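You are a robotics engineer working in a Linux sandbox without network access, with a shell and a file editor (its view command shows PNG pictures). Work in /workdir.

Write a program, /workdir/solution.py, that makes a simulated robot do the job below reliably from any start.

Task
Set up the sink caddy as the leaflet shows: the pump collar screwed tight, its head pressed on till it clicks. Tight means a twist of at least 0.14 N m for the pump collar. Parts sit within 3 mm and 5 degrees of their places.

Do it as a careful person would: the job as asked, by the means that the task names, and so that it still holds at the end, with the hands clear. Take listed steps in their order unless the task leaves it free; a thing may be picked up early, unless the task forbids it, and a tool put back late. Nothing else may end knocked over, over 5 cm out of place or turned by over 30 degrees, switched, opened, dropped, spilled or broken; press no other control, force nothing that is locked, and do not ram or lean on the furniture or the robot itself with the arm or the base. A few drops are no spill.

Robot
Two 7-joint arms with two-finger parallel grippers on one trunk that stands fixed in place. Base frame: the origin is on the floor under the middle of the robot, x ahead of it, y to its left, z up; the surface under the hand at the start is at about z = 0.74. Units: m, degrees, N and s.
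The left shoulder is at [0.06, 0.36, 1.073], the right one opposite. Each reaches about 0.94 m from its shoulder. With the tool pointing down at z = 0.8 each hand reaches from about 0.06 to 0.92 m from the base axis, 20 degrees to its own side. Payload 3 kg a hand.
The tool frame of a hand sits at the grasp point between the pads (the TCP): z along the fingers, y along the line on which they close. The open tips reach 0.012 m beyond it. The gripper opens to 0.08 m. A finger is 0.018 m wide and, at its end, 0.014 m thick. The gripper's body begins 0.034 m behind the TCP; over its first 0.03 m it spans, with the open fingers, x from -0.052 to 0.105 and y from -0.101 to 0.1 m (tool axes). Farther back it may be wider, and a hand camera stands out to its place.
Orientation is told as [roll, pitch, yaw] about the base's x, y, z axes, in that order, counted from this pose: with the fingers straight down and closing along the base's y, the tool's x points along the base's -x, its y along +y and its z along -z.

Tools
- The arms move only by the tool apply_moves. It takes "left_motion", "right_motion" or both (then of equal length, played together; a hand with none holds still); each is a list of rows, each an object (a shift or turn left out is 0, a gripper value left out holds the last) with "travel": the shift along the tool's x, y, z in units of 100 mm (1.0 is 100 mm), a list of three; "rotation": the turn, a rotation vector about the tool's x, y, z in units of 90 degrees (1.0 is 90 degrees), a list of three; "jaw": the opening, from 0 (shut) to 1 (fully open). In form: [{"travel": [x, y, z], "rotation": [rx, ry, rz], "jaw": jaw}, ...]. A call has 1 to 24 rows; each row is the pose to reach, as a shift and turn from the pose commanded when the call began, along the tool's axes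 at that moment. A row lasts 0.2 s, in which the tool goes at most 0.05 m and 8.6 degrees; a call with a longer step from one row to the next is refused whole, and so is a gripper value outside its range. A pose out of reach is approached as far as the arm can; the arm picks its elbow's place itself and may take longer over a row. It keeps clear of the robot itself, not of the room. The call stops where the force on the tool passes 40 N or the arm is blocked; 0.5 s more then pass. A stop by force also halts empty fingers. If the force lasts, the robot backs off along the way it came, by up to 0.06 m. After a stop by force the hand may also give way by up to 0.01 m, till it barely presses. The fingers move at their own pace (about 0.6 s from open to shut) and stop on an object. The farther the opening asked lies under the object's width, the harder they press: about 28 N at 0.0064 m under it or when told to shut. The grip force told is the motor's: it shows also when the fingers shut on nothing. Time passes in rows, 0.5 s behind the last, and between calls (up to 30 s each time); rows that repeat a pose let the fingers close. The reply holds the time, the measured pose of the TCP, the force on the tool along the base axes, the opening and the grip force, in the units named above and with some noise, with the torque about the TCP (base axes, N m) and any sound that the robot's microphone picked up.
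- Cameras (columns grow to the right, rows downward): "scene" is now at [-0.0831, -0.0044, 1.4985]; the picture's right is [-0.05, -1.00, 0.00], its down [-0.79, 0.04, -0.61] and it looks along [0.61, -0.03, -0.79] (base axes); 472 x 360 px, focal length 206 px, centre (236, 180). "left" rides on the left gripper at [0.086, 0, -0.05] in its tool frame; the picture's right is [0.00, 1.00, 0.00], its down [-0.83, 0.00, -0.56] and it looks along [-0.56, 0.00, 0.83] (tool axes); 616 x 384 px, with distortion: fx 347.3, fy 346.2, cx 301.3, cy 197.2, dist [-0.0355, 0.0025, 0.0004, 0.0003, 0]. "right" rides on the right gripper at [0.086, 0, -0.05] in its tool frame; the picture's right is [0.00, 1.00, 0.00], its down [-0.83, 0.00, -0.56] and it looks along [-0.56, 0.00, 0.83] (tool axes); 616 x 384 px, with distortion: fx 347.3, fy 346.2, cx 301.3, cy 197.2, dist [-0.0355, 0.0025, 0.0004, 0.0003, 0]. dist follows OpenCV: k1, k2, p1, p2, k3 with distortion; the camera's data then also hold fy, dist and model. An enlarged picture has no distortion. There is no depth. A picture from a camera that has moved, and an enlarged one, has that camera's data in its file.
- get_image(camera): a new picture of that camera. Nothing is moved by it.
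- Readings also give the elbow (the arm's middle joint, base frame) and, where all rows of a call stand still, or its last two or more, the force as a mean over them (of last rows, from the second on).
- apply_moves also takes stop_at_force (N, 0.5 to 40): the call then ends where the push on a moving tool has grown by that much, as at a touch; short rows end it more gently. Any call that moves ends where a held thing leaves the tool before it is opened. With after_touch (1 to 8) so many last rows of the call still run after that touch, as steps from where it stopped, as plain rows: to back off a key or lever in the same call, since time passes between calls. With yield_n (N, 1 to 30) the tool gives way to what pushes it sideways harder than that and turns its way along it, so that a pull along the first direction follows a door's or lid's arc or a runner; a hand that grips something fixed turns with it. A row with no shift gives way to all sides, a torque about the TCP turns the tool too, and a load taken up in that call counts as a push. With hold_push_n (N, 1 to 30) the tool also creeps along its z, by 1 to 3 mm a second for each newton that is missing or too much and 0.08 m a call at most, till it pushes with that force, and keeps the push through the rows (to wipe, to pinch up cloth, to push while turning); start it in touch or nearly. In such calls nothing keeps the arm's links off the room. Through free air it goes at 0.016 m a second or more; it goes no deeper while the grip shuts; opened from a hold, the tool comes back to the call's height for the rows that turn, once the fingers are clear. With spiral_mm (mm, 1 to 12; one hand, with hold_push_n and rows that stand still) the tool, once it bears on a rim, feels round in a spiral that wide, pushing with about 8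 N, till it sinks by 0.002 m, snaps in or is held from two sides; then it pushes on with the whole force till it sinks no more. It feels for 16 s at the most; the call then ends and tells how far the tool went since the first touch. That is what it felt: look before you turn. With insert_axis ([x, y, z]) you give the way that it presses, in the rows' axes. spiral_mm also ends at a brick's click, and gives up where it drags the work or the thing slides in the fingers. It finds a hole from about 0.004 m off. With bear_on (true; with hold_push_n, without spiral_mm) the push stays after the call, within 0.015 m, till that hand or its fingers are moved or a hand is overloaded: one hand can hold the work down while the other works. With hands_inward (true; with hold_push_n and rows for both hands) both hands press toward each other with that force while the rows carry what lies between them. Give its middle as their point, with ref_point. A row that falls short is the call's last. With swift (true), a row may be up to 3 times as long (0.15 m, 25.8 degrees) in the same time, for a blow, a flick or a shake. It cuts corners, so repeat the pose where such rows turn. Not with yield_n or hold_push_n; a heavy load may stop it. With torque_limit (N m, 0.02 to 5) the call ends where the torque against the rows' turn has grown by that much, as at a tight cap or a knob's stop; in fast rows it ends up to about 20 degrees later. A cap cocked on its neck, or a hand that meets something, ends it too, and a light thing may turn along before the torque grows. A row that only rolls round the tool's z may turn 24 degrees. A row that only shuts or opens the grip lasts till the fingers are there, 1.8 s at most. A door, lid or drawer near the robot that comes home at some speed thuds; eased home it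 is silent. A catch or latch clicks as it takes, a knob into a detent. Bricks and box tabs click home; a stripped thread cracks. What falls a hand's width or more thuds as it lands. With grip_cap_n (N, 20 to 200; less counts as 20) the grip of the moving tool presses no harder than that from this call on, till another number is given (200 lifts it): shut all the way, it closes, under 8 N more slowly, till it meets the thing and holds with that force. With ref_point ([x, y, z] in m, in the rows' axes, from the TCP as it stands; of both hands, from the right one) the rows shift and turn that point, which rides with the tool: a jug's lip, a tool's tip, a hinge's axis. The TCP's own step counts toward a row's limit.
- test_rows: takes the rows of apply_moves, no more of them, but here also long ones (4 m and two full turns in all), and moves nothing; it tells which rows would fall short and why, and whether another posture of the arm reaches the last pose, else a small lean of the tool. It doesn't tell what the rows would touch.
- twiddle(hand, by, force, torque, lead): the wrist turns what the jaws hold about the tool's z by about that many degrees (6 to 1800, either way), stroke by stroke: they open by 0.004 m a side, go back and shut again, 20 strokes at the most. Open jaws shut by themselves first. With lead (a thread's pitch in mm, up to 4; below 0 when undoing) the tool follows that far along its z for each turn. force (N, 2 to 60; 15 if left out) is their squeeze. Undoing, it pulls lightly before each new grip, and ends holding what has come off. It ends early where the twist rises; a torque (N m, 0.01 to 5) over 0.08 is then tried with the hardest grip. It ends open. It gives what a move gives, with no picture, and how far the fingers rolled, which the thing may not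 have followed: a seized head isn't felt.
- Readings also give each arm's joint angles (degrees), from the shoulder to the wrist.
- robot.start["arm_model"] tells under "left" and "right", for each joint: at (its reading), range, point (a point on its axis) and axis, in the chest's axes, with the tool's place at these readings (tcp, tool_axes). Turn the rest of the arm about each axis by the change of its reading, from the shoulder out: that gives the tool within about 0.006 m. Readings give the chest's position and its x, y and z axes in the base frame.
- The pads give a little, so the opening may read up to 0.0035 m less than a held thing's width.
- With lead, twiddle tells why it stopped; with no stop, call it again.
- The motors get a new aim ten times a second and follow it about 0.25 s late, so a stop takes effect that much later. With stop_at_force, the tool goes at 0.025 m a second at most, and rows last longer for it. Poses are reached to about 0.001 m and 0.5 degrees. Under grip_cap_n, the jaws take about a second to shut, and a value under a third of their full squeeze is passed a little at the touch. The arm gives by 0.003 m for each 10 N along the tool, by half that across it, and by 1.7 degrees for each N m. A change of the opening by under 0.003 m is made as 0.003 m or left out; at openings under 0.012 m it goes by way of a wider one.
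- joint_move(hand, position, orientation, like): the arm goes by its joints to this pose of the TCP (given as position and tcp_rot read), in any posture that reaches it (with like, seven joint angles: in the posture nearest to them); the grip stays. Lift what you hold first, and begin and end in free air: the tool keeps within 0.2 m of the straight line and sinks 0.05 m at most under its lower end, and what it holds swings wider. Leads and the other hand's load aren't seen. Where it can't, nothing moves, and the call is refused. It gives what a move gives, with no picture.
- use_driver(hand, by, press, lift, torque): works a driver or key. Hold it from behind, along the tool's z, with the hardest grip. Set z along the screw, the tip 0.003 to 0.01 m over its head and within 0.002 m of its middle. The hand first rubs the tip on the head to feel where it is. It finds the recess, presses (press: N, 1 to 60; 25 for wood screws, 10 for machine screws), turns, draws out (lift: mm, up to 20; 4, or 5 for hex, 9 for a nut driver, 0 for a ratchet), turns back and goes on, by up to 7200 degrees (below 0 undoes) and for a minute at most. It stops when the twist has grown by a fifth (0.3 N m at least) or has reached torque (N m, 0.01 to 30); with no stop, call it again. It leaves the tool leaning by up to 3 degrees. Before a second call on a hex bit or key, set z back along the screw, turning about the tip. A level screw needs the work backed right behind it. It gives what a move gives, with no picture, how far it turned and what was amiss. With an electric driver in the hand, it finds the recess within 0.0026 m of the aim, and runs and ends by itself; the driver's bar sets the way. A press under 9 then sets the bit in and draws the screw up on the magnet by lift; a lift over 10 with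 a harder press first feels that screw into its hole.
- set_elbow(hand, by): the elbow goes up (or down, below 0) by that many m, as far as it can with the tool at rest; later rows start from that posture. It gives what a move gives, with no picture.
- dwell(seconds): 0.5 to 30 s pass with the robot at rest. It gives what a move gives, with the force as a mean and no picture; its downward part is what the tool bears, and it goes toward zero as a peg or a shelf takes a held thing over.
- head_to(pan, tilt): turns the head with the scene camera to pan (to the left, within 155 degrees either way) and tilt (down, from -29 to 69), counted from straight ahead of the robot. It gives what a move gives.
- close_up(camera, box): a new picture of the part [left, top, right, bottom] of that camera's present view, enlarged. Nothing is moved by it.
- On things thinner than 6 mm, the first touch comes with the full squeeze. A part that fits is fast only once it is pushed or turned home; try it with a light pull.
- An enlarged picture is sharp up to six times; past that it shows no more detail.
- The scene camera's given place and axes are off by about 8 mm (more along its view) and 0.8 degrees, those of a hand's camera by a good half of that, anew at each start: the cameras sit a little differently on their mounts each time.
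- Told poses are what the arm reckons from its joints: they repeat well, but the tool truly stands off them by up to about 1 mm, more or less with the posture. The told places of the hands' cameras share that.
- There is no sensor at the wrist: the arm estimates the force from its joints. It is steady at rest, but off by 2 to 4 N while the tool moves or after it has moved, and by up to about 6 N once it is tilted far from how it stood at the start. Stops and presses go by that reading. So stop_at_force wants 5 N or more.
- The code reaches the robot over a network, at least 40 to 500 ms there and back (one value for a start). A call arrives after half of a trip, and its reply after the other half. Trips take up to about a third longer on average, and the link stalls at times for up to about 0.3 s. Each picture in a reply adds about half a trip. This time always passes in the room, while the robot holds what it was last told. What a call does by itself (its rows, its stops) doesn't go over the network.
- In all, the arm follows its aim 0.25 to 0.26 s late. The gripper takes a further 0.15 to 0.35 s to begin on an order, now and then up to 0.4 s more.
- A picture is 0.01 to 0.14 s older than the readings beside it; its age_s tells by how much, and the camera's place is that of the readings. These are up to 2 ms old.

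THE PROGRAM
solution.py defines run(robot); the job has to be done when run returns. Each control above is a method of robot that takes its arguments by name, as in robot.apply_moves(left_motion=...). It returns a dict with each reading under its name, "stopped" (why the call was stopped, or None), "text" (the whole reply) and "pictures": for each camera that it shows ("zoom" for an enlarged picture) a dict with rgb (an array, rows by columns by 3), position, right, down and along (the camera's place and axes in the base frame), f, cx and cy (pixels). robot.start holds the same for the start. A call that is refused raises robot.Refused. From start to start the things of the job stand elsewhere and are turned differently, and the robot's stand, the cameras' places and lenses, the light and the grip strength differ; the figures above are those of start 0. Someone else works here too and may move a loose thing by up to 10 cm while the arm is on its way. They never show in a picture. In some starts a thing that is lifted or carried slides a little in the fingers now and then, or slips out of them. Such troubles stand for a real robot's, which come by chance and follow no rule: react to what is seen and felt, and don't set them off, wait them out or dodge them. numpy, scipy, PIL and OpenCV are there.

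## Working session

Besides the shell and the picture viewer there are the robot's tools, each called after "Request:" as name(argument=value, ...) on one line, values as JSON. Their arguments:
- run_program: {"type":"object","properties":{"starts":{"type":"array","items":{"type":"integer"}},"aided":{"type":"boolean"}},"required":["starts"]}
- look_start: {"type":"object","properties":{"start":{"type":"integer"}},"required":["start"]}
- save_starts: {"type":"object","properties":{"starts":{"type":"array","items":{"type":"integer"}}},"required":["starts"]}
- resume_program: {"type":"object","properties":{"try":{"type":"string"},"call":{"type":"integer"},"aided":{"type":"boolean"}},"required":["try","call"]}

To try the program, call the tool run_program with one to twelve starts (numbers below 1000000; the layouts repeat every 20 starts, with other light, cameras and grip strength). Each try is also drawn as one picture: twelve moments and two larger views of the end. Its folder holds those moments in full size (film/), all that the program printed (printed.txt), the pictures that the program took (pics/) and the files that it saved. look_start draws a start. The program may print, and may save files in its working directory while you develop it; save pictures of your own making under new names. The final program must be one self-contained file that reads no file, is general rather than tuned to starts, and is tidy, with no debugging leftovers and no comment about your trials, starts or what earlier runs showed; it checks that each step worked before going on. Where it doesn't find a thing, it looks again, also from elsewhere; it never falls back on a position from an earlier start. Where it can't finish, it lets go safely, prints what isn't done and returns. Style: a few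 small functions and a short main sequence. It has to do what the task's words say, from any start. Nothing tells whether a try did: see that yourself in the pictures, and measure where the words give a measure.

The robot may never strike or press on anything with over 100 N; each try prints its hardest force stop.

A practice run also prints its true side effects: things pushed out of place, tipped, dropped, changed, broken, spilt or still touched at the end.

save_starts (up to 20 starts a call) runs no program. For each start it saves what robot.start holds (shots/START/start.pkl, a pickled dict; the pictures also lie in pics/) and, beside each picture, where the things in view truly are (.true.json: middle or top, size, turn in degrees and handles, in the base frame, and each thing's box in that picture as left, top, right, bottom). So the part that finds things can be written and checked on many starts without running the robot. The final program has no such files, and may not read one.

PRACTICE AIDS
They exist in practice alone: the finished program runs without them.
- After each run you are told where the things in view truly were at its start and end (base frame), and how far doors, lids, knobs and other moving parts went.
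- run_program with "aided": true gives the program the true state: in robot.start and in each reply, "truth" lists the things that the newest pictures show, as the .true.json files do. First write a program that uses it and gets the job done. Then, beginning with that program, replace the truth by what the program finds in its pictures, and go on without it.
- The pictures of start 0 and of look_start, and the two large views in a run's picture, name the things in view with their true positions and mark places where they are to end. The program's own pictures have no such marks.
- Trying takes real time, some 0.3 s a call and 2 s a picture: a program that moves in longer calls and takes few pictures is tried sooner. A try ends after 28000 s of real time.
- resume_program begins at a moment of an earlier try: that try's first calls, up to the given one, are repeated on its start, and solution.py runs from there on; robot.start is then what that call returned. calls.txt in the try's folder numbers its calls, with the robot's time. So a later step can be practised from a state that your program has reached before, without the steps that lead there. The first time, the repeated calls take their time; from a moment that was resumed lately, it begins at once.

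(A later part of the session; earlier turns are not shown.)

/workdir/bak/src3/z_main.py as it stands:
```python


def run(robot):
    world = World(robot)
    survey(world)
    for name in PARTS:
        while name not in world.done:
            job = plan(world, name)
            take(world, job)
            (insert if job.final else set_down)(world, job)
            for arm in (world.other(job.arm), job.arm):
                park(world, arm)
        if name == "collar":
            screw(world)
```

View /workdir/m.png

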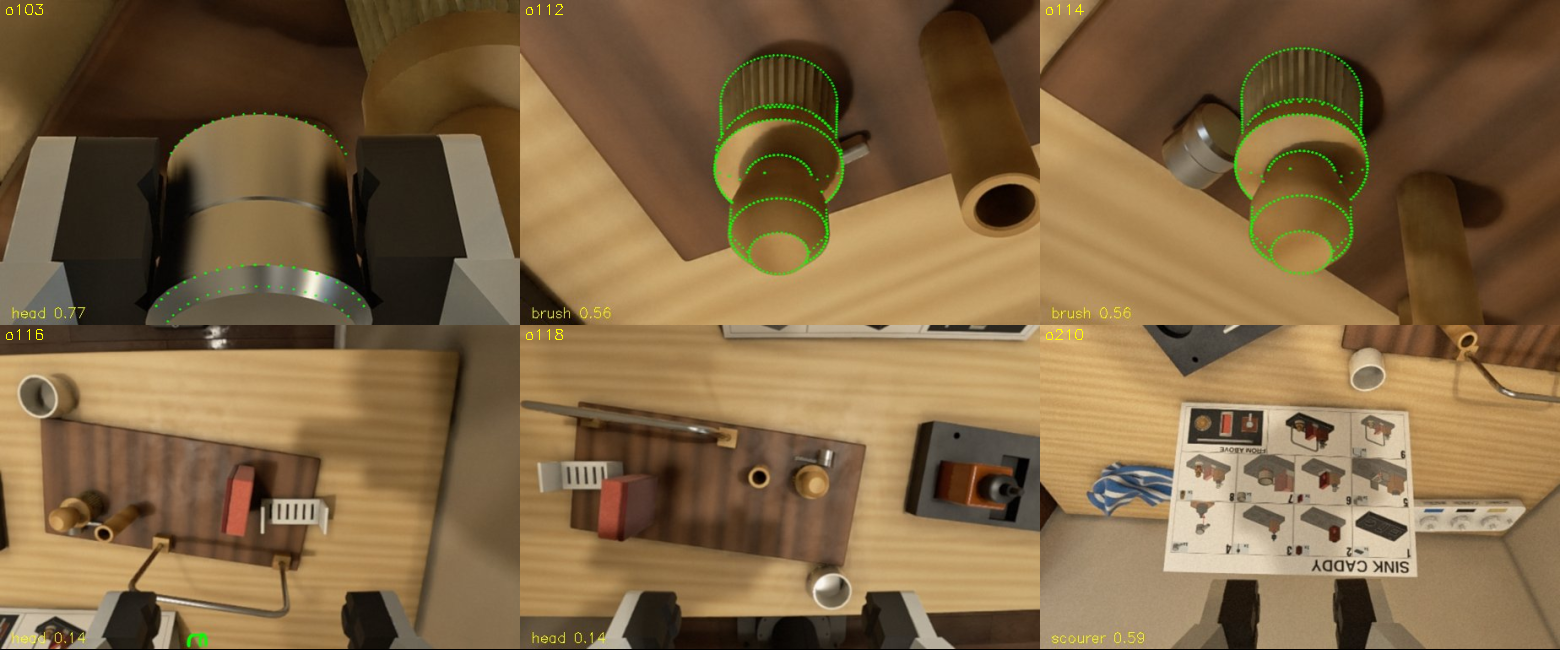

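```bash
cd /workdir; ls; wc -l src/*; cat build.sh; ls runs | tail -30
```

```text
__pycache__
bak
build.sh
dev
m.png
pics
runs
shots
solution.py
src
start0
  266 src/a_geometry.py
   56 src/b_models.py
  252 src/c_vision.py
  307 src/d_arms.py
  119 src/e_finding.py
  230 src/f_planning.py
  189 src/g_looking.py
  258 src/h_actions.py
   90 src/z_main.py
 1767 total
#!/bin/sh
cd /workdir
if [ "$1" = final ]; then cat src/[a-z]_*.py > solution.py; else cat src/[a-y]_*.py ${1:-src/z_main.py} dev/hooks.py > solution.py; fi
python3 -m py_compile solution.py
016_start35
016_start36
016_start37
016_start38
016_start39
017_start11
017_start12
017_start2
017_start3
017_start6
017_start8
018_start11
018_start12
018_start2
018_start3
018_start6
018_start8
019_start8
020_start8
021_start8
022_start0
022_start1
022_start3
022_start4
022_start5
022_start7
022_start8
022_start9
023_start0
024_start0
```

```bash
cd /workdir; cat src/a*.py src/b*.py
```

```text
"""Set up the sink caddy as its leaflet shows.

Every thing is a small solid model.  The models are found in the pictures by colour and outline, and the same models
serve to plan grasps and paths that touch nothing else.  Lengths are in metres (model sizes in mm), angles in degrees.
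"""
from collections import Counter, namedtuple
from contextlib import suppress
from functools import lru_cache

import cv2
import numpy as np
from numpy.linalg import inv, norm
from scipy.sparse.csgraph import dijkstra
from scipy.spatial.transform import Rotation

X, Y, Z = np.eye(3)
TABLE_Z = 0.74
RANDOM = np.random.default_rng(0)


class Trouble(Exception):
    """A step did not work."""


class NoWay(Trouble):
    """An arm cannot get where it is wanted."""


class Refusal(Trouble):
    """The robot would not do what it was asked."""


def in_batches(size, function, *stacks):
    """The function of the stacks, worked out for a few of their entries at a time."""
    return np.concatenate([function(*[stack[k:k + size] for stack in stacks]) for k in range(0, max(len(stacks[0]), 1), size)])


# ------------------------------------------------------------------ poses (4 x 4 matrices, or stacks of them)

def pose(place=(0, 0, 0), turn=(0, 0, 0)):
    """The pose with this place and this rotation vector."""
    place, turn = np.broadcast_arrays(np.array(place, float), np.array(turn, float))
    T = np.tile(np.eye(4), place.shape[:-1] + (1, 1))
    T[..., :3, :3] = Rotation.from_rotvec(np.radians(turn).reshape(-1, 3)).as_matrix().reshape(place.shape + (3,))
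    T[..., :3, 3] = place
    return T


def turned(axis, angles):
    return pose(turn=np.multiply.outer(angles, axis))


def frame(place, z, y):
    """The pose at this place whose z axis is z and whose y axis is as near to y as can be."""
    z = unit(z)
    x = unit(np.cross(y, z))
    T = pose(np.asarray(place) + 0 * x)
    T[..., :3, :3] = np.stack(np.broadcast_arrays(x, np.cross(z, x), z), -1)
    return T


def circle(count):
    angles = (np.arange(count) + 0.5) * 2 * np.pi / count
    return np.c_[np.cos(angles), np.sin(angles), 0 * angles]


def unit(v):
    return v / np.maximum(norm(v, axis=-1, keepdims=True), 1e-12)


def turn_of(T):
    R = T[..., :3, :3]
    return Rotation.from_matrix(R.reshape(-1, 3, 3)).as_rotvec(degrees=True).reshape(R.shape[:-1])


def carry(T, points):
    return points @ np.swapaxes(T[..., :3, :3], -1, -2) + T[..., None, :3, 3]


def every(*stacks):
    """All products of one pose from each stack."""
    out = np.eye(4)[None]
    for stack in stacks:
        out = (out[:, None] @ np.reshape(stack, (1, -1, 4, 4))).reshape(-1, 4, 4)
    return out


def between(A, B, shares):
    """Poses on the straight way from A to B."""
    step = inv(A) @ B
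    return A @ pose(np.outer(shares, step[:3, 3]), np.outer(shares, turn_of(step)))


def gap(A, B):
    """Distance and angle between two poses."""
    step = inv(A) @ B
    return norm(step[..., :3, 3], axis=-1), norm(turn_of(step), axis=-1)


def lean(T):
    return np.degrees(np.arccos(np.clip(T[..., 2, 2], -1, 1)))


# ------------------------------------------------------------------ solid models

# Colours as log(red / green), log(green / blue) and log brightness, less the table's, and the tolerances of these.
COLOURS = {"white": (-0.11, -0.22, 0.1, 0.06, 0.08, 0.45), "black": (-0.05, -0.2, -1.3, 0.15, 0.2, 0.45),
           "slate": (-0.14, -0.28, -0.75, 0.06, 0.08, 0.5), "steel": (-0.12, -0.24, -0.1, 0.07, 0.1, 0.6),
           "amber": (0.42, 0.38, -0.85, 0.15, 0.25, 0.5), "pink": (0.42, -0.11, -0.35, 0.12, 0.1, 0.5),
           "maroon": (0.42, -0.17, -0.95, 0.15, 0.1, 0.45), "walnut": (0.11, -0.05, -0.6, 0.07, 0.1, 0.35),
           "wood": (0.09, 0.15, -0.35, 0.06, 0.11, 0.45), "bristle": (-0.03, 0.05, -0.3, 0.05, 0.08, 0.5),
           "paper": (-0.11, -0.24, 0.05, 0.06, 0.08, 0.4), "chrome": (0, 0, -0.5, 0.15, 0.25, 0.6),
           "table": (0, 0, 0, 0.05, 0.07, 0.45), None: (9, 9, 9, 1, 1, 1)}
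VIEWS = np.array([(np.sqrt(1 - z * z) * np.cos(2.4 * k), np.sqrt(1 - z * z) * np.sin(2.4 * k), z)
                  for k, z in enumerate(np.linspace(-1, 1, 150))], np.float32)


def box(low, high, colour=None, bevel=0.0, at=np.eye(4)):
    low, high = np.array([low, high]) / 1000
    return dict(T=at @ pose((low + high) / 2), half=(high - low) / 2, slope=0.0, round=False,
                bevel=bevel / 1000, colour=colour)


def rod(a, b, radius, colour=None, bevel=0.0, end_radius=None):
    """A cylinder or cone from a to b; a bare number stands for that height on the z axis."""
    a, b = [np.array(p if np.ndim(p) else (0, 0, p)) / 1000 for p in (a, b)]
    ra, rb, length = radius / 1000, (end_radius or radius) / 1000, norm(b - a)
    return dict(T=frame((a + b) / 2, b - a, (0.3, 0.8, 0.5)), half=np.array([ra + rb, ra + rb, length]) / 2,
                slope=(rb - ra) / length, round=True, bevel=bevel / 1000, colour=colour)


def lathe(profile, colour):
    """Cones along the z axis through these (height, radius) points."""
    return [rod(z0, z1, r0, colour, end_radius=r1) for (z0, r0), (z1, r1) in zip(profile, profile[1:])]


class Shape:
    """Boxes and rods joined, less the cuts, which are open upward.  Pieces without a colour have no outline."""

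    def __init__(self, solids, cuts=()):
        self.pieces, self.solids = list(solids) + list(cuts), len(solids)
        T, half, self.slope, self.round, self.bevel = [
            np.array([p[key] for p in self.pieces], np.float32) for key in ("T", "half", "slope", "round", "bevel")]
        self.into, self.core = inv(T)[:, :3].transpose(1, 0, 2), (half - self.bevel[:, None]).T
        corners = carry(T, half[:, None] * (np.indices((2, 2, 2)).reshape(3, -1).T * 2 - 1))[:self.solids]
        self.low, self.high = corners.min((0, 1)), corners.max((0, 1))
        self.middle, self.radius = (self.low + self.high) / 2, norm(self.high - self.low) / 2
        self.memo = {}

    def piece_distances(self, points):
        local = self.into[..., :3] @ points.reshape(-1, 3).T.astype(np.float32) + self.into[..., 3:]
        q = np.abs(local) - self.core[..., None]
        k = self.round > 0
        radii = self.core[0, k, None] + self.slope[k, None] * np.clip(local[2, k], -self.core[2, k, None], self.core[2, k, None])
        q[0, k] = np.hypot(local[0, k], local[1, k]) - radii
        q[1, k] = -1
        q[2, self.solids:] = -local[2, self.solids:] - self.core[2, self.solids:, None]
        return np.sqrt((np.maximum(q, 0) ** 2).sum(0)) + np.minimum(q.max(0), 0) - self.bevel[:, None]

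    def distance(self, points):
        """Signed distance of points from the surface."""
        def of(some):
            d = self.piece_distances(some)
            return np.maximum(d[:self.solids].min(0), -d[self.solids:].min(0, initial=1))
        return in_batches(20000, of, points.reshape(-1, 3)).reshape(points.shape[:-1])

    def normals(self, points):
        return unit(np.stack([self.distance(points + e) - self.distance(points - e) for e in np.eye(3) * 2e-4], -1))

    def surface(self, step):
        """Points all over the surface, about a step apart."""
        if step not in self.memo:
            axes = [np.linspace(a - 0.6 * step, b + 0.6 * step, int((b - a) / step) + 3) for a, b in zip(self.low, self.high)]
            points = np.stack(np.meshgrid(*axes), -1).reshape(-1, 3)
            points = points[np.abs(self.distance(points) - 0.45 * step) < 0.6 * step]
            for _ in range(4):
                points = points - self.normals(points) * self.distance(points)[:, None]
            self.memo[step] = points[np.abs(self.distance(points)) < 5e-4].astype(np.float32)
        return self.memo[step]

    def skeleton(self):
        """Points, tangents and radii of the lines round which the outline can run."""
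        if "skeleton" not in self.memo:
            step, lines = max(0.0015, self.radius / 50), []
            for piece in filter(lambda piece: piece["colour"], self.pieces):
                T, bevel = piece["T"], piece["bevel"]
                for points, tangents, radii in piece_lines(piece["half"] - bevel, piece["slope"], piece["round"], step):
                    lines.append(np.c_[carry(T, points), (tangents + 0 * points) @ T[:3, :3].T, radii + bevel + 0 * points[:, 0]])
            lines = np.vstack(lines)
            ring = carry(frame(lines[:, :3], lines[:, 3:6], (0.3, 0.8, 0.5)), circle(24) * 5e-4)
            inside = (self.distance(ring) < 0).mean(1)
            self.memo["skeleton"] = lines[(lines[:, 6] > 0) | (np.abs(inside - 0.5) > 0.07) & (np.abs(inside - 0.5) < 0.45)]
        lines = self.memo["skeleton"]
        return lines[:, :3], lines[:, 3:6], lines[:, 6:]

    def in_line(self, points, eye):
        """Whether the shape comes near any line from a point to the eye."""
        rays = unit(eye - points)
        return (norm(np.cross(self.middle - points, rays), axis=1) < self.radius).any()

    def blocks(self, points, eye, depth=2e-4):
        """Whether the shape stands between each point and the eye."""
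        rays = unit(eye - points)
        middle = ((self.middle - points) * rays).sum(1)
        first = np.maximum(middle - self.radius, 0.001)
        last = np.minimum(middle + self.radius, norm(eye - points, axis=1))
        near = (last > first) & (norm(points + middle[:, None] * rays - self.middle, axis=1) < self.radius)
        along = first[near, None] + (last - first)[near, None] * np.linspace(0, 1, 28) ** 2
        hit = np.zeros(len(points), bool)
        hit[near] = self.distance(points[near, None] + along[..., None] * rays[near, None]).min(1, initial=1) < -depth
        return hit

    def outline(self, eye):
        """Points and tangents of the edges and the silhouette that are seen from the eye."""
        points, tangents, radii = self.skeleton()
        out, thick = unit(np.cross(tangents, eye - points)) * radii, radii[:, 0] > 0
        points, tangents = np.r_[points + out, (points - out)[thick]], np.r_[tangents, tangents[thick]]
        keep = (np.abs(self.distance(points)) < 2e-4) & (norm(np.cross(tangents, unit(eye - points)), axis=1) > 0.3)
        points, tangents = points[keep], tangents[keep]
        keep = ~self.blocks(points, eye)
        return points[keep], tangents[keep]

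    def hulls(self):
        """For each solid piece, but for a slab that others may lie on, points that enclose it."""
        corners = np.indices((2, 2, 2)).reshape(3, -1).T * 2 - 1
        rims = np.r_[circle(12) + Z, circle(12) - Z]
        return [carry(p["T"], (rims if p["round"] else corners) * (p["half"] + 0.001))
                for p in self.pieces[:self.solids] if p["colour"] != "walnut"]

    def skin(self):
        """Points of the surface in no order, each with its colour, that colour's tolerance and its normal."""
        if "skin" not in self.memo:
            points = RANDOM.permutation(self.surface(max(0.0015, self.radius / 25)))
            colours = [COLOURS[self.pieces[k]["colour"]] for k in np.abs(self.piece_distances(points)).argmin(0)]
            self.memo["skin"] = np.c_[points, colours, self.normals(points)]
        return self.memo["skin"]

    def templates(self, views):
        """A table with, at least for these VIEWS, samples of the outline (point, tangent) and of the skin."""
        table, skin = self.memo.setdefault("templates", np.zeros((len(VIEWS), 96, 15), np.float32)), self.skin()
        for view in np.unique(views[table[views, 0, -1] == 0]):
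            eye = self.middle + 0.45 * VIEWS[view]
            outline = np.hstack(self.outline(eye))
            facing = skin[skin[:, 9:] @ VIEWS[view] > RANDOM.uniform(0.2, 1, len(skin))][:250]
            facing = facing[~self.blocks(facing[:, :3], eye), :9]
            table[view] = np.c_[np.resize(RANDOM.permutation(outline), (96, 6)), np.resize(facing, (96, 9))] + 1e-9
        return table


def piece_lines(core, slope, is_round, step):
    """The edges of a box, or the rims and the axis of a rod, as (points, tangents, radii)."""
    def span(half):
        count = int(2 * half / step)
        return (np.arange(count) + 0.5) / max(count, 1) * 2 * half - half

    if is_round:
        yield np.outer(span(core[2]), Z), Z, core[0] + slope * span(core[2])
        for z in (-core[2], core[2]):
            radius = core[0] + slope * z
            spokes = circle(int(2 * np.pi * radius / step) + 6)
            yield spokes * radius + z * Z, np.cross(Z, spokes), 0.0
    else:
        for axis in range(3):
            for signs in ((0, 1, 1), (0, 1, -1), (0, -1, 1), (0, -1, -1)):
                yield np.outer(span(core[axis]), np.eye(3)[axis]) + core * np.roll(signs, axis), np.eye(3)[axis], 0.0



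# ------------------------------------------------------------------ the things (origins at the bottom middle)

PALM = Shape([box((-20, -102, -70), (20, 102, -34), bevel=3), box((-26, -103, -125), (26, 103, -60), bevel=5),
              box((-53, -17, -80), (-20, 17, -43)), box((71, -14, -81), (109, 14, -46), bevel=8),
              rod((25, 0, -93), (85, 0, -68), 8), rod(-150, -100, 45), box((-40, -89, -150), (40, 89, -107), bevel=10)])
FINGER = Shape([box((-9, 0, -8), (9, 14.5, 12)), box((-10, 5, -22), (10, 21, -8)), box((-11, 10, -36), (11, 26, -20))])

TIPS = Shape([box((8, 49.5 * side - 2.25 + 2.25 * side, -6), (9, 49.5 * side + 2.25 + 2.25 * side, 9.5), "white") for side in (-1, 1)]
             + [box((7, 44 * side - 5.5, -6), (8, 44 * side + 5.5, 9.5), "black") for side in (-1, 1)])


@lru_cache
def sponge(thick=1.0, wide=1.0):
    """The scourer, squeezed to these shares of its thickness and width."""
    return Shape([box((a * thick, -34 * wide, 0), (b * thick, 34 * wide, 90), colour, 2.3 * min(thick, wide))
                  for a, b, colour in ((-15, 7.5, "pink"), (7.5, 15, "maroon"))])


SHEET = pose((0, -0.0965, 0), (-30, 0, 0))
RAIL_PATH = [(x * side, 0, z) for side in (-1, 1) for x, z in ((90, 0), (90, 116), (87.3, 126), (80, 133.3), (70, 136))[::-side]]
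SHAPES = {
    "mast": Shape([rod((-120, 0, 700), (-120, 0, 1450), 45), rod((-110, 0, 1400), (-110, 0, 1600), 100)]),
    "unseen low": Shape([box((250, -800, 740), (1200, 700, 890))]),
    "unseen high": Shape([box((700, -400, 740), (1200, 300, 1010))]),
    "leaflet": Shape([box((-210, 0, 0), (210, 2, 306), "paper", at=SHEET), box((-208, -20, 0), (208, 95, 110)),
                      box((-208, 2, 20), (208, 30, 300), at=SHEET), box((-208, 30, 0), (208, 95, 250))]),
    "board": Shape([box((-200, -90, 0), (200, 90, 12), "walnut", 1), rod((60, 30, 12), (60, 30, 98), 11.5, "wood")]
                   + [box((x - 12, 58, 12), (x + 12, 82, 31), "wood") for x in (-170, 10)], [rod((60, 30, 80), (60, 30, 98), 8, "black")]),
    "caddy": Shape([box((-125, -65, 0), (125, 65, 34), "slate")],
                   [box((-106, -37, 14), (-54, 15, 34), "slate"), box((-20.3, -56.3, 14), (20.3, 34.3, 34), "slate"),
                    rod((80, -11, 14), (80, -11, 34), 28, "slate")] + [rod((x, 50, 14), (x, 50, 34), 4.55, "slate") for x in (-90, 90)]),
    "bottle": Shape([box((-25, -25, 0), (25, 25, 85), "amber", 4), rod(84, 99, 12, "amber")], [rod(85, 99, 8.7, "black")]),
    "collar": Shape(lathe([(-70.8, 3.1), (-18, 3.1), (-10.3, 7), (1, 7)], "white")
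                    + [rod(0, 17.5, 16.5, "black"), rod(17, 29.5, 6.8, "black"), rod(29, 40.2, 4, "black")]),
    "head": Shape([rod(0, 20.5, 12.4, "chrome"), rod(20.5, 22, 12.4, "steel", end_radius=11), box((-3.8, -42.3, 13), (3.8, -10, 20.3), "steel", 1.3)]),
    "grid": Shape([box((-19, -44, 0), (19, 44, 5), "white")] + [box((-19, y - 1.5, 0), (19, y + 1.5, 42), "white") for y in (-42.5, 42.5)],
                  [box((-12, y - 2, 1), (12, y + 2, 5), "black") for y in range(-30, 31, 12)]),
    "scourer": sponge(),
    "cup": Shape([rod(0, 38, 27, "white")], [rod(5, 38, 23.8, "white")]),
    "brush": Shape(lathe([(0, 21.5), (28, 19.5)], "bristle")
                   + lathe([(28, 20), (31, 21.2), (38, 21.3), (43, 11), (56, 15), (68, 14.8), (76, 8.7)], "wood")),
    "rail": Shape([rod(a, b, 4, "chrome") for a, b in zip(RAIL_PATH, RAIL_PATH[1:])]),
}

STANDING, ON_SIDE, UPENDED = [(0, 0, 0)], [(90, 0, 0), (-90, 0, 0), (0, 90, 0), (0, -90, 0)], [(180, 0, 0)]
FURNITURE, UNSEEN = ("caddy", "board", "leaflet"), ("unseen low", "unseen high")

# The colour by which each thing is sought, and the ways it may rest (as rotation vectors; the likelier, the more often).
SOUGHT = {"caddy": ("slate", STANDING), "board": ("walnut", STANDING), "leaflet": ("paper", STANDING),
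          "rail": ("chrome", ON_SIDE[:1]), "scourer": ("pink", 3 * STANDING + ON_SIDE), "bottle": ("amber", STANDING + ON_SIDE[:1]),
          "cup": ("white", 3 * STANDING + ON_SIDE[:1] + UPENDED), "grid": ("white", 8 * STANDING + ON_SIDE + UPENDED),
          "brush": ("wood", STANDING + ON_SIDE[:1]), "collar": ("black", ON_SIDE[:1]),
          "head": ("steel", 8 * STANDING + ON_SIDE[2:] + UPENDED)}
RAIL_STAND = pose((-0.08, 0.07, 0.012))      # where the board holds the rail
```

```bash
cd /workdir; cat src/c*.py
```

```text
# ------------------------------------------------------------------ pictures

LOGARITHMS = np.log(np.arange(256, dtype=np.float32) + 15)
OPPONENTS = np.array([(1, -1, 0), (0, 1, -1), (1 / 3, 1 / 3, 1 / 3)], np.float32)


class Slack:
    """A small unknown shift and turn of a pose, with the size to be expected of it."""

    def __init__(self, spread, base=np.eye(4)):
        self.spread, self.offset, self.base, self.T = np.array(spread, float), np.zeros(6), base, base

    def add(self, step):
        self.offset = self.offset + step
        self.T = pose(self.offset[:3], self.offset[3:]) @ self.base


FIXED = (1e-6,) * 6
LOOSE = (0.02, 0.02, 0.02, 20, 20, 20)
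LEVEL = (0.02, 0.02, 0.0005, 0.1, 0.1, 20)
MOUNT = (0.01, 0.01, 0.01, 1, 1, 1)
DRIFT = (0.001, 0.001, 0.001, 0.08, 0.08, 0.08)


class Mount(Slack):
    """How a camera sits on its hand, and what the table looks like in it."""
    table_colour = np.zeros(3, np.float32)


class Picture:
    """A picture from a hand's camera, with the solids (shape, pose) of the robot that may hide something in it.

    The hand stands off its told pose by a drift that differs with the arm's posture.
    """

    def __init__(self, data, tool, mount, drift, screens=()):
        self.data, self.tool, self.mount, self.drift, self.screens = data, tool, mount, drift, list(screens)
        self.focal = np.float32([data["f"], data.get("fy", data["f"])])
        self.centre = np.float32([data["cx"], data["cy"]]) - 0.5
        self.bend = np.float32(data.get("dist", (0, 0)))
        self.size = np.array(data["rgb"].shape[1::-1])
        self.cover(())

    @property
    def camera(self):
        return self.tool @ self.drift.T @ self.mount.T

    def from_hand(self):
        """The same picture with the tool's frame for a world."""
        return Picture(self.data, np.eye(4), self.mount, Slack(FIXED))

    def pixels(self, points):
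        seen = carry(inv(self.camera).astype(np.float32), points.reshape(-1, 3).astype(np.float32))
        return self.project(*seen.T).reshape(points.shape[:-1] + (2,))

    def project(self, x, y, z):
        x, y = x / np.maximum(z, 1e-3), y / np.maximum(z, 1e-3)
        square = np.minimum(x * x + y * y, 4)
        bend = 1 + square * (self.bend[0] + self.bend[1] * square)
        return np.stack([x * bend * self.focal[0] + self.centre[0], y * bend * self.focal[1] + self.centre[1]], -1)

    def shows(self, points, border=3):
        pixels = self.pixels(points)
        return ((pixels > border) & (pixels < self.size - 1 - border)).all(-1)

    def pixel_size(self, point):
        return max(carry(inv(self.camera), point)[0, 2], 0.03) / self.focal[0]

    def blurred(self, sigma):
        return cv2.GaussianBlur(cv2.LUT(self.data["rgb"], LOGARITHMS), (0, 0), max(sigma, 0.7))

    def colours(self, sigma):
        """The picture's colours as in COLOURS."""
        return cv2.transform(self.blurred(sigma), OPPONENTS) - self.mount.table_colour

    def edges(self, sigma):
        """The doubled directions of the edges, spread by sigma."""
        dx, dy = [cv2.Sobel(self.colours(0.7) * np.float32([2.5, 2, 1]), -1, k, 1 - k, scale=1 / 8) for k in (1, 0)]
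        xx, yy, xy = [(a * b).sum(2) for a, b in ((dx, dx), (dy, dy), (dx, dy))]
        edges = np.dstack([yy - xx, -2 * xy]) * (self.mask / (xx + yy + 0.05 ** 2))[..., None]
        return cv2.GaussianBlur(edges, (0, 0), sigma) * self.mask[..., None] * np.float32(min(np.hypot(1, sigma / 2), 2.3))

    def cover(self, solids):
        """Leave these solids and the robot out of the features from now on."""
        self.mask, self.layers = np.pad(np.ones(self.size[::-1] - 4, np.uint8), 2), {}
        for shape, T in self.screens + list(solids):
            for hull in shape.hulls():
                points = carry(T, hull)
                pixels = self.pixels(points[carry(inv(self.camera), points)[:, 2] > 0.01])
                if len(pixels) > 3:
                    cv2.fillConvexPoly(self.mask, cv2.convexHull(pixels.round().astype(np.int32)), 0)

    def features(self, kind, step, pixels):
        """The "edges" or "colours" at these pixels, blurred by step pixels, with the mask as a last channel."""
        if (kind, step) not in self.layers:
            layer = np.dstack([self.edges(step) if kind == "edges" else self.colours(step / 2), self.mask])
            self.layers[kind, step] = np.ascontiguousarray(layer[::step, ::step])
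        return sample(self.layers[kind, step], pixels / np.float32(step))

    def hidden(self, points, others=()):
        return ~self.shows(points) | hidden(points, self.camera[:3, 3], self.screens + list(others))


def hidden(points, eye, solids):
    out = np.zeros(len(points), bool)
    for shape, T in solids:
        if shape.in_line(carry(inv(T), points), carry(inv(T), eye)[0]):
            out |= shape.blocks(carry(inv(T), points), carry(inv(T), eye)[0], -0.0008)
    return out


def sample(layer, pixels):
    values = in_batches(30000, lambda rows: cv2.remap(layer, rows, None, cv2.INTER_LINEAR, borderMode=cv2.BORDER_REPLICATE),
                        pixels.reshape(-1, pixels.shape[-2], 2))
    return values.reshape(pixels.shape[:-1] + (-1,))


# ------------------------------------------------------------------ fitting a model's outline to the edges in pictures

def match_edges(picture, shape, T, reach, others):
    """For the outline's points: their places, the directions across, the offsets to the best edge and its strength."""
    eye = picture.camera[:3, 3]
    points, tangents = shape.outline(carry(inv(T), eye)[0])
    points, tangents = carry(T, points), tangents @ T[:3, :3].T
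    seen = ~picture.hidden(points, others)
    if seen.sum() < 8:
        return np.zeros((0, 3)), np.zeros((0, 3)), np.zeros(0), np.zeros(0)
    points, tangents = points[seen], tangents[seen]
    pixel = picture.pixel_size(points.mean(0))
    step, across = max(reach / 8, 0.6 * pixel, 0.00012), unit(np.cross(tangents, points - eye))
    offsets = np.arange(-int(reach / step) - 3, int(reach / step) + 4) * step
    strips = points[:, None, None] + offsets[:, None] * across[:, None, None] \
        + np.array([-2.5, 0, 2.5])[:, None, None] * step * tangents[:, None, None]
    strips = sample(picture.blurred(0.7 * step / pixel), picture.pixels(strips))
    slopes = strips[:, :, 2:] - strips[:, :, :-2]
    slopes = np.concatenate([slopes, 2 * (slopes - slopes.mean(-1, keepdims=True))], -1)
    sharp = np.maximum(norm(slopes.mean(1), axis=-1) - 0.7 * norm(slopes.std(1), axis=-1), 0)
    left, middle, right, offsets = sharp[:, :-2], sharp[:, 1:-1], sharp[:, 2:], offsets[2:-2]
    strength = middle ** 2 / (middle ** 2 + 0.09 ** 2) * ((middle >= left) & (middle >= right))
    best = np.arange(len(points)), (strength * np.exp(-0.7 * (offsets / offsets[-1]) ** 2)).argmax(1)
    fraction = 0.5 * (right - left)[best] / np.maximum((2 * middle - left - right)[best], 1e-6)
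    return points, across, offsets[best[1]] + np.clip(fraction, -0.5, 0.5) * step, strength[best]


class Guess:
    """A model at a pose, the pictures that show it, and how far it may shift along and turn about the given axes."""

    def __init__(self, shape, T, pictures, give=FIXED, axes=np.eye(4)):
        self.shape, self.T, self.pictures, self.slack, self.axes, self.score = shape, T, pictures, Slack(give), axes, 0.0

    @property
    def pivot(self):
        return frame(carry(self.T, self.shape.middle)[0], self.axes[:3, 2], self.axes[:3, 1])

    def equations(self, slacks, reach, others):
        """For each point of the outline: how the slacks move it, how far off its edge lies and how strong that is."""
        out = [np.zeros((0, 6 * len(slacks) + 2))]
        for picture in self.pictures:
            points, across, offsets, strengths = match_edges(picture, self.shape, self.T, reach, others)
            own, of_camera = levers(self.pivot, points, across), levers(picture.tool, points, -across)
            out.append(np.column_stack([own if slack is self.slack else of_camera * (slack in (picture.mount, picture.drift))
                                        for slack in slacks] + [offsets, strengths]))
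        return np.vstack(out)


def adjust(guesses, others=(), reach=0.005, free=None):
    """Move the guesses till their outlines lie on the edges; each one's score tells how much of its outline does.

    The slacks in free (if not given, the drifts of the pictures) are fitted too.
    """
    free = [picture.drift for guess in guesses for picture in guess.pictures] if free is None else free
    slacks, finest = [guess.slack for guess in guesses] + list(dict.fromkeys(free)), 0.0007
    spread = np.concatenate([slack.spread for slack in slacks])
    for reach in np.r_[reach, np.geomspace(reach, finest, 2 + int(2 * np.log2(reach / finest)))]:
        parts = [guess.equations(slacks, reach, list(others) + [(g.shape, g.T) for g in guesses if g is not guess]) for guess in guesses]
        rows, (offsets, strengths) = np.vstack(parts)[:, :-2], np.vstack(parts)[:, -2:].T
        step, pull = np.zeros(len(spread)), np.concatenate([slack.offset for slack in slacks]) / spread ** 2
        for scale in reach * np.array([0.7, 0.5, 0.35, 0.3]):
            weighted = rows.T * strengths / (1 + ((offsets - rows @ step) / scale) ** 2) ** 2 / (25 * scale ** 2)
            step = np.linalg.solve(weighted @ rows + np.diag(spread ** -2), weighted @ offsets - pull)
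        for slack, shift in zip(slacks, step.reshape(-1, 6)):
            slack.add(shift)
        for guess, shift, part in zip(guesses, step.reshape(-1, 6), parts):
            guess.T = guess.pivot @ pose(shift[:3], shift[3:]) @ inv(guess.pivot) @ guess.T
            guess.score = (part[:, -1] * np.exp(-((part[:, -2] - part[:, :-2] @ step) / 0.0008) ** 2)).sum() / (len(part) + 10)
    return guesses


def fit(shape, T, pictures, others=(), reach=0.005, give=LOOSE, free=None):
    """The pose and the score of a single guess, once it is adjusted."""
    guess, = adjust([Guess(shape, T, pictures, give)], others, reach, free)
    return guess.T, guess.score


def levers(axes, points, directions):
    """How far points move along the directions for each shift along and turn about the axes."""
    directions = directions @ axes[:3, :3]
    return np.c_[directions, np.radians(np.cross(carry(inv(axes), points), directions))]


# ------------------------------------------------------------------ searching for a model in pictures

def likeness(shape, poses, pictures, blur, count=96):
    """How well the model's outline and colours agree with the pictures, for each of the poses."""
    total, seen = np.zeros(len(poses)), np.zeros(len(poses))
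    middles = (poses @ np.r_[shape.middle, 1])[:, :3]
    for picture in pictures:
        pixel = picture.pixel_size(np.median(middles, 0))
        shown = np.flatnonzero(picture.shows(middles, -shape.radius / pixel / 2))
        if not len(shown):
            continue
        T = (inv(picture.camera) @ poses[shown]).astype(np.float32)[:, :3]
        views = (np.einsum("nij,ni->nj", T[..., :3], T @ np.float32([*shape.middle, 1])) @ VIEWS.T).argmin(1)
        sampled = shape.templates(views)[views, :count].transpose(0, 2, 1)
        (x, y, z), (tx, ty, tz), skin = [(T[..., :3] @ sampled[:, k:k + 3] + T[..., 3:] * (k != 3)).transpose(1, 0, 2) for k in (0, 3, 6)]
        step = 2 ** round(np.log2(max(blur / pixel, 1)))
        edges = picture.features("edges", step, picture.project(x, y, z))
        colours = picture.features("colours", step, picture.project(*skin[..., ::2]))
        u, v = tx * z - x * tz, ty * z - y * tz
        along = (edges[..., 0] * (u * u - v * v) + edges[..., 1] * 2 * u * v) / (u * u + v * v + 1e-9)
        misfit = (((colours[..., :3].transpose(0, 2, 1) - sampled[:, 9:12, ::2]) / sampled[:, 12:, ::2]) ** 2).sum(1)
        total[shown] += along.mean(1) + 0.6 * (colours[..., 3] * (1 / (1 + (misfit / 4) ** 2) - 0.5)).mean(1)
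        seen[shown] += edges[..., 2].mean(1)
    return total / (seen + 0.5)


def search(shape, seeds, pictures, settle, doubt, blur, tilt):
    """The best few distinct poses that grow from the seeds; settle sets poses down on what lies under them."""
    first = in_batches(5000, lambda some: likeness(shape, some, pictures, blur, 16), seeds)
    poses = seeds[np.argsort(-first)[:len(seeds) // 8]]
    poses = poses[np.argsort(doubt(poses) - likeness(shape, poses, pictures, blur, 48))[:600]]
    poses = poses[distinct(shape, poses, 60)]
    for size in blur * np.geomspace(1, 0.25, 7):
        shifts = RANDOM.normal(size=(len(poses), 24, 6)) * RANDOM.uniform(0.2, 1.5, (len(poses), 24, 1)) * size
        shifts[:, 0] = 0
        middles = carry(poses, shape.middle[None])
        turns = np.degrees(shifts[..., 3:] / shape.radius) * (1.5 * tilt, 1.5 * tilt, 1.5)
        tries = settle((pose(middles + shifts[..., :3], turns) @ pose(-middles) @ poses[:, None]).reshape(-1, 4, 4))
        scores = (likeness(shape, tries, pictures, size, 64) - doubt(tries)).reshape(len(poses), -1)
        order = np.argsort(-scores.max(1))[:max(6, int(0.65 * len(poses)))]
        poses = tries.reshape(len(poses), -1, 4, 4)[order, scores.argmax(1)[order]]
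    return poses[distinct(shape, poses, 3)]


def distinct(shape, poses, count):
    """Numbers of the first poses that differ from all before them."""
    marks, left, out = carry(poses, shape.middle + np.r_[np.eye(3), -np.eye(3)] * (shape.high - shape.low) / 2), np.arange(len(poses)), []
    while len(left) and len(out) < count:
        out.append(left[0])
        left = left[norm(marks[left] - marks[left[0]], axis=-1).max(1) > 0.3 * shape.radius]
    return out
```

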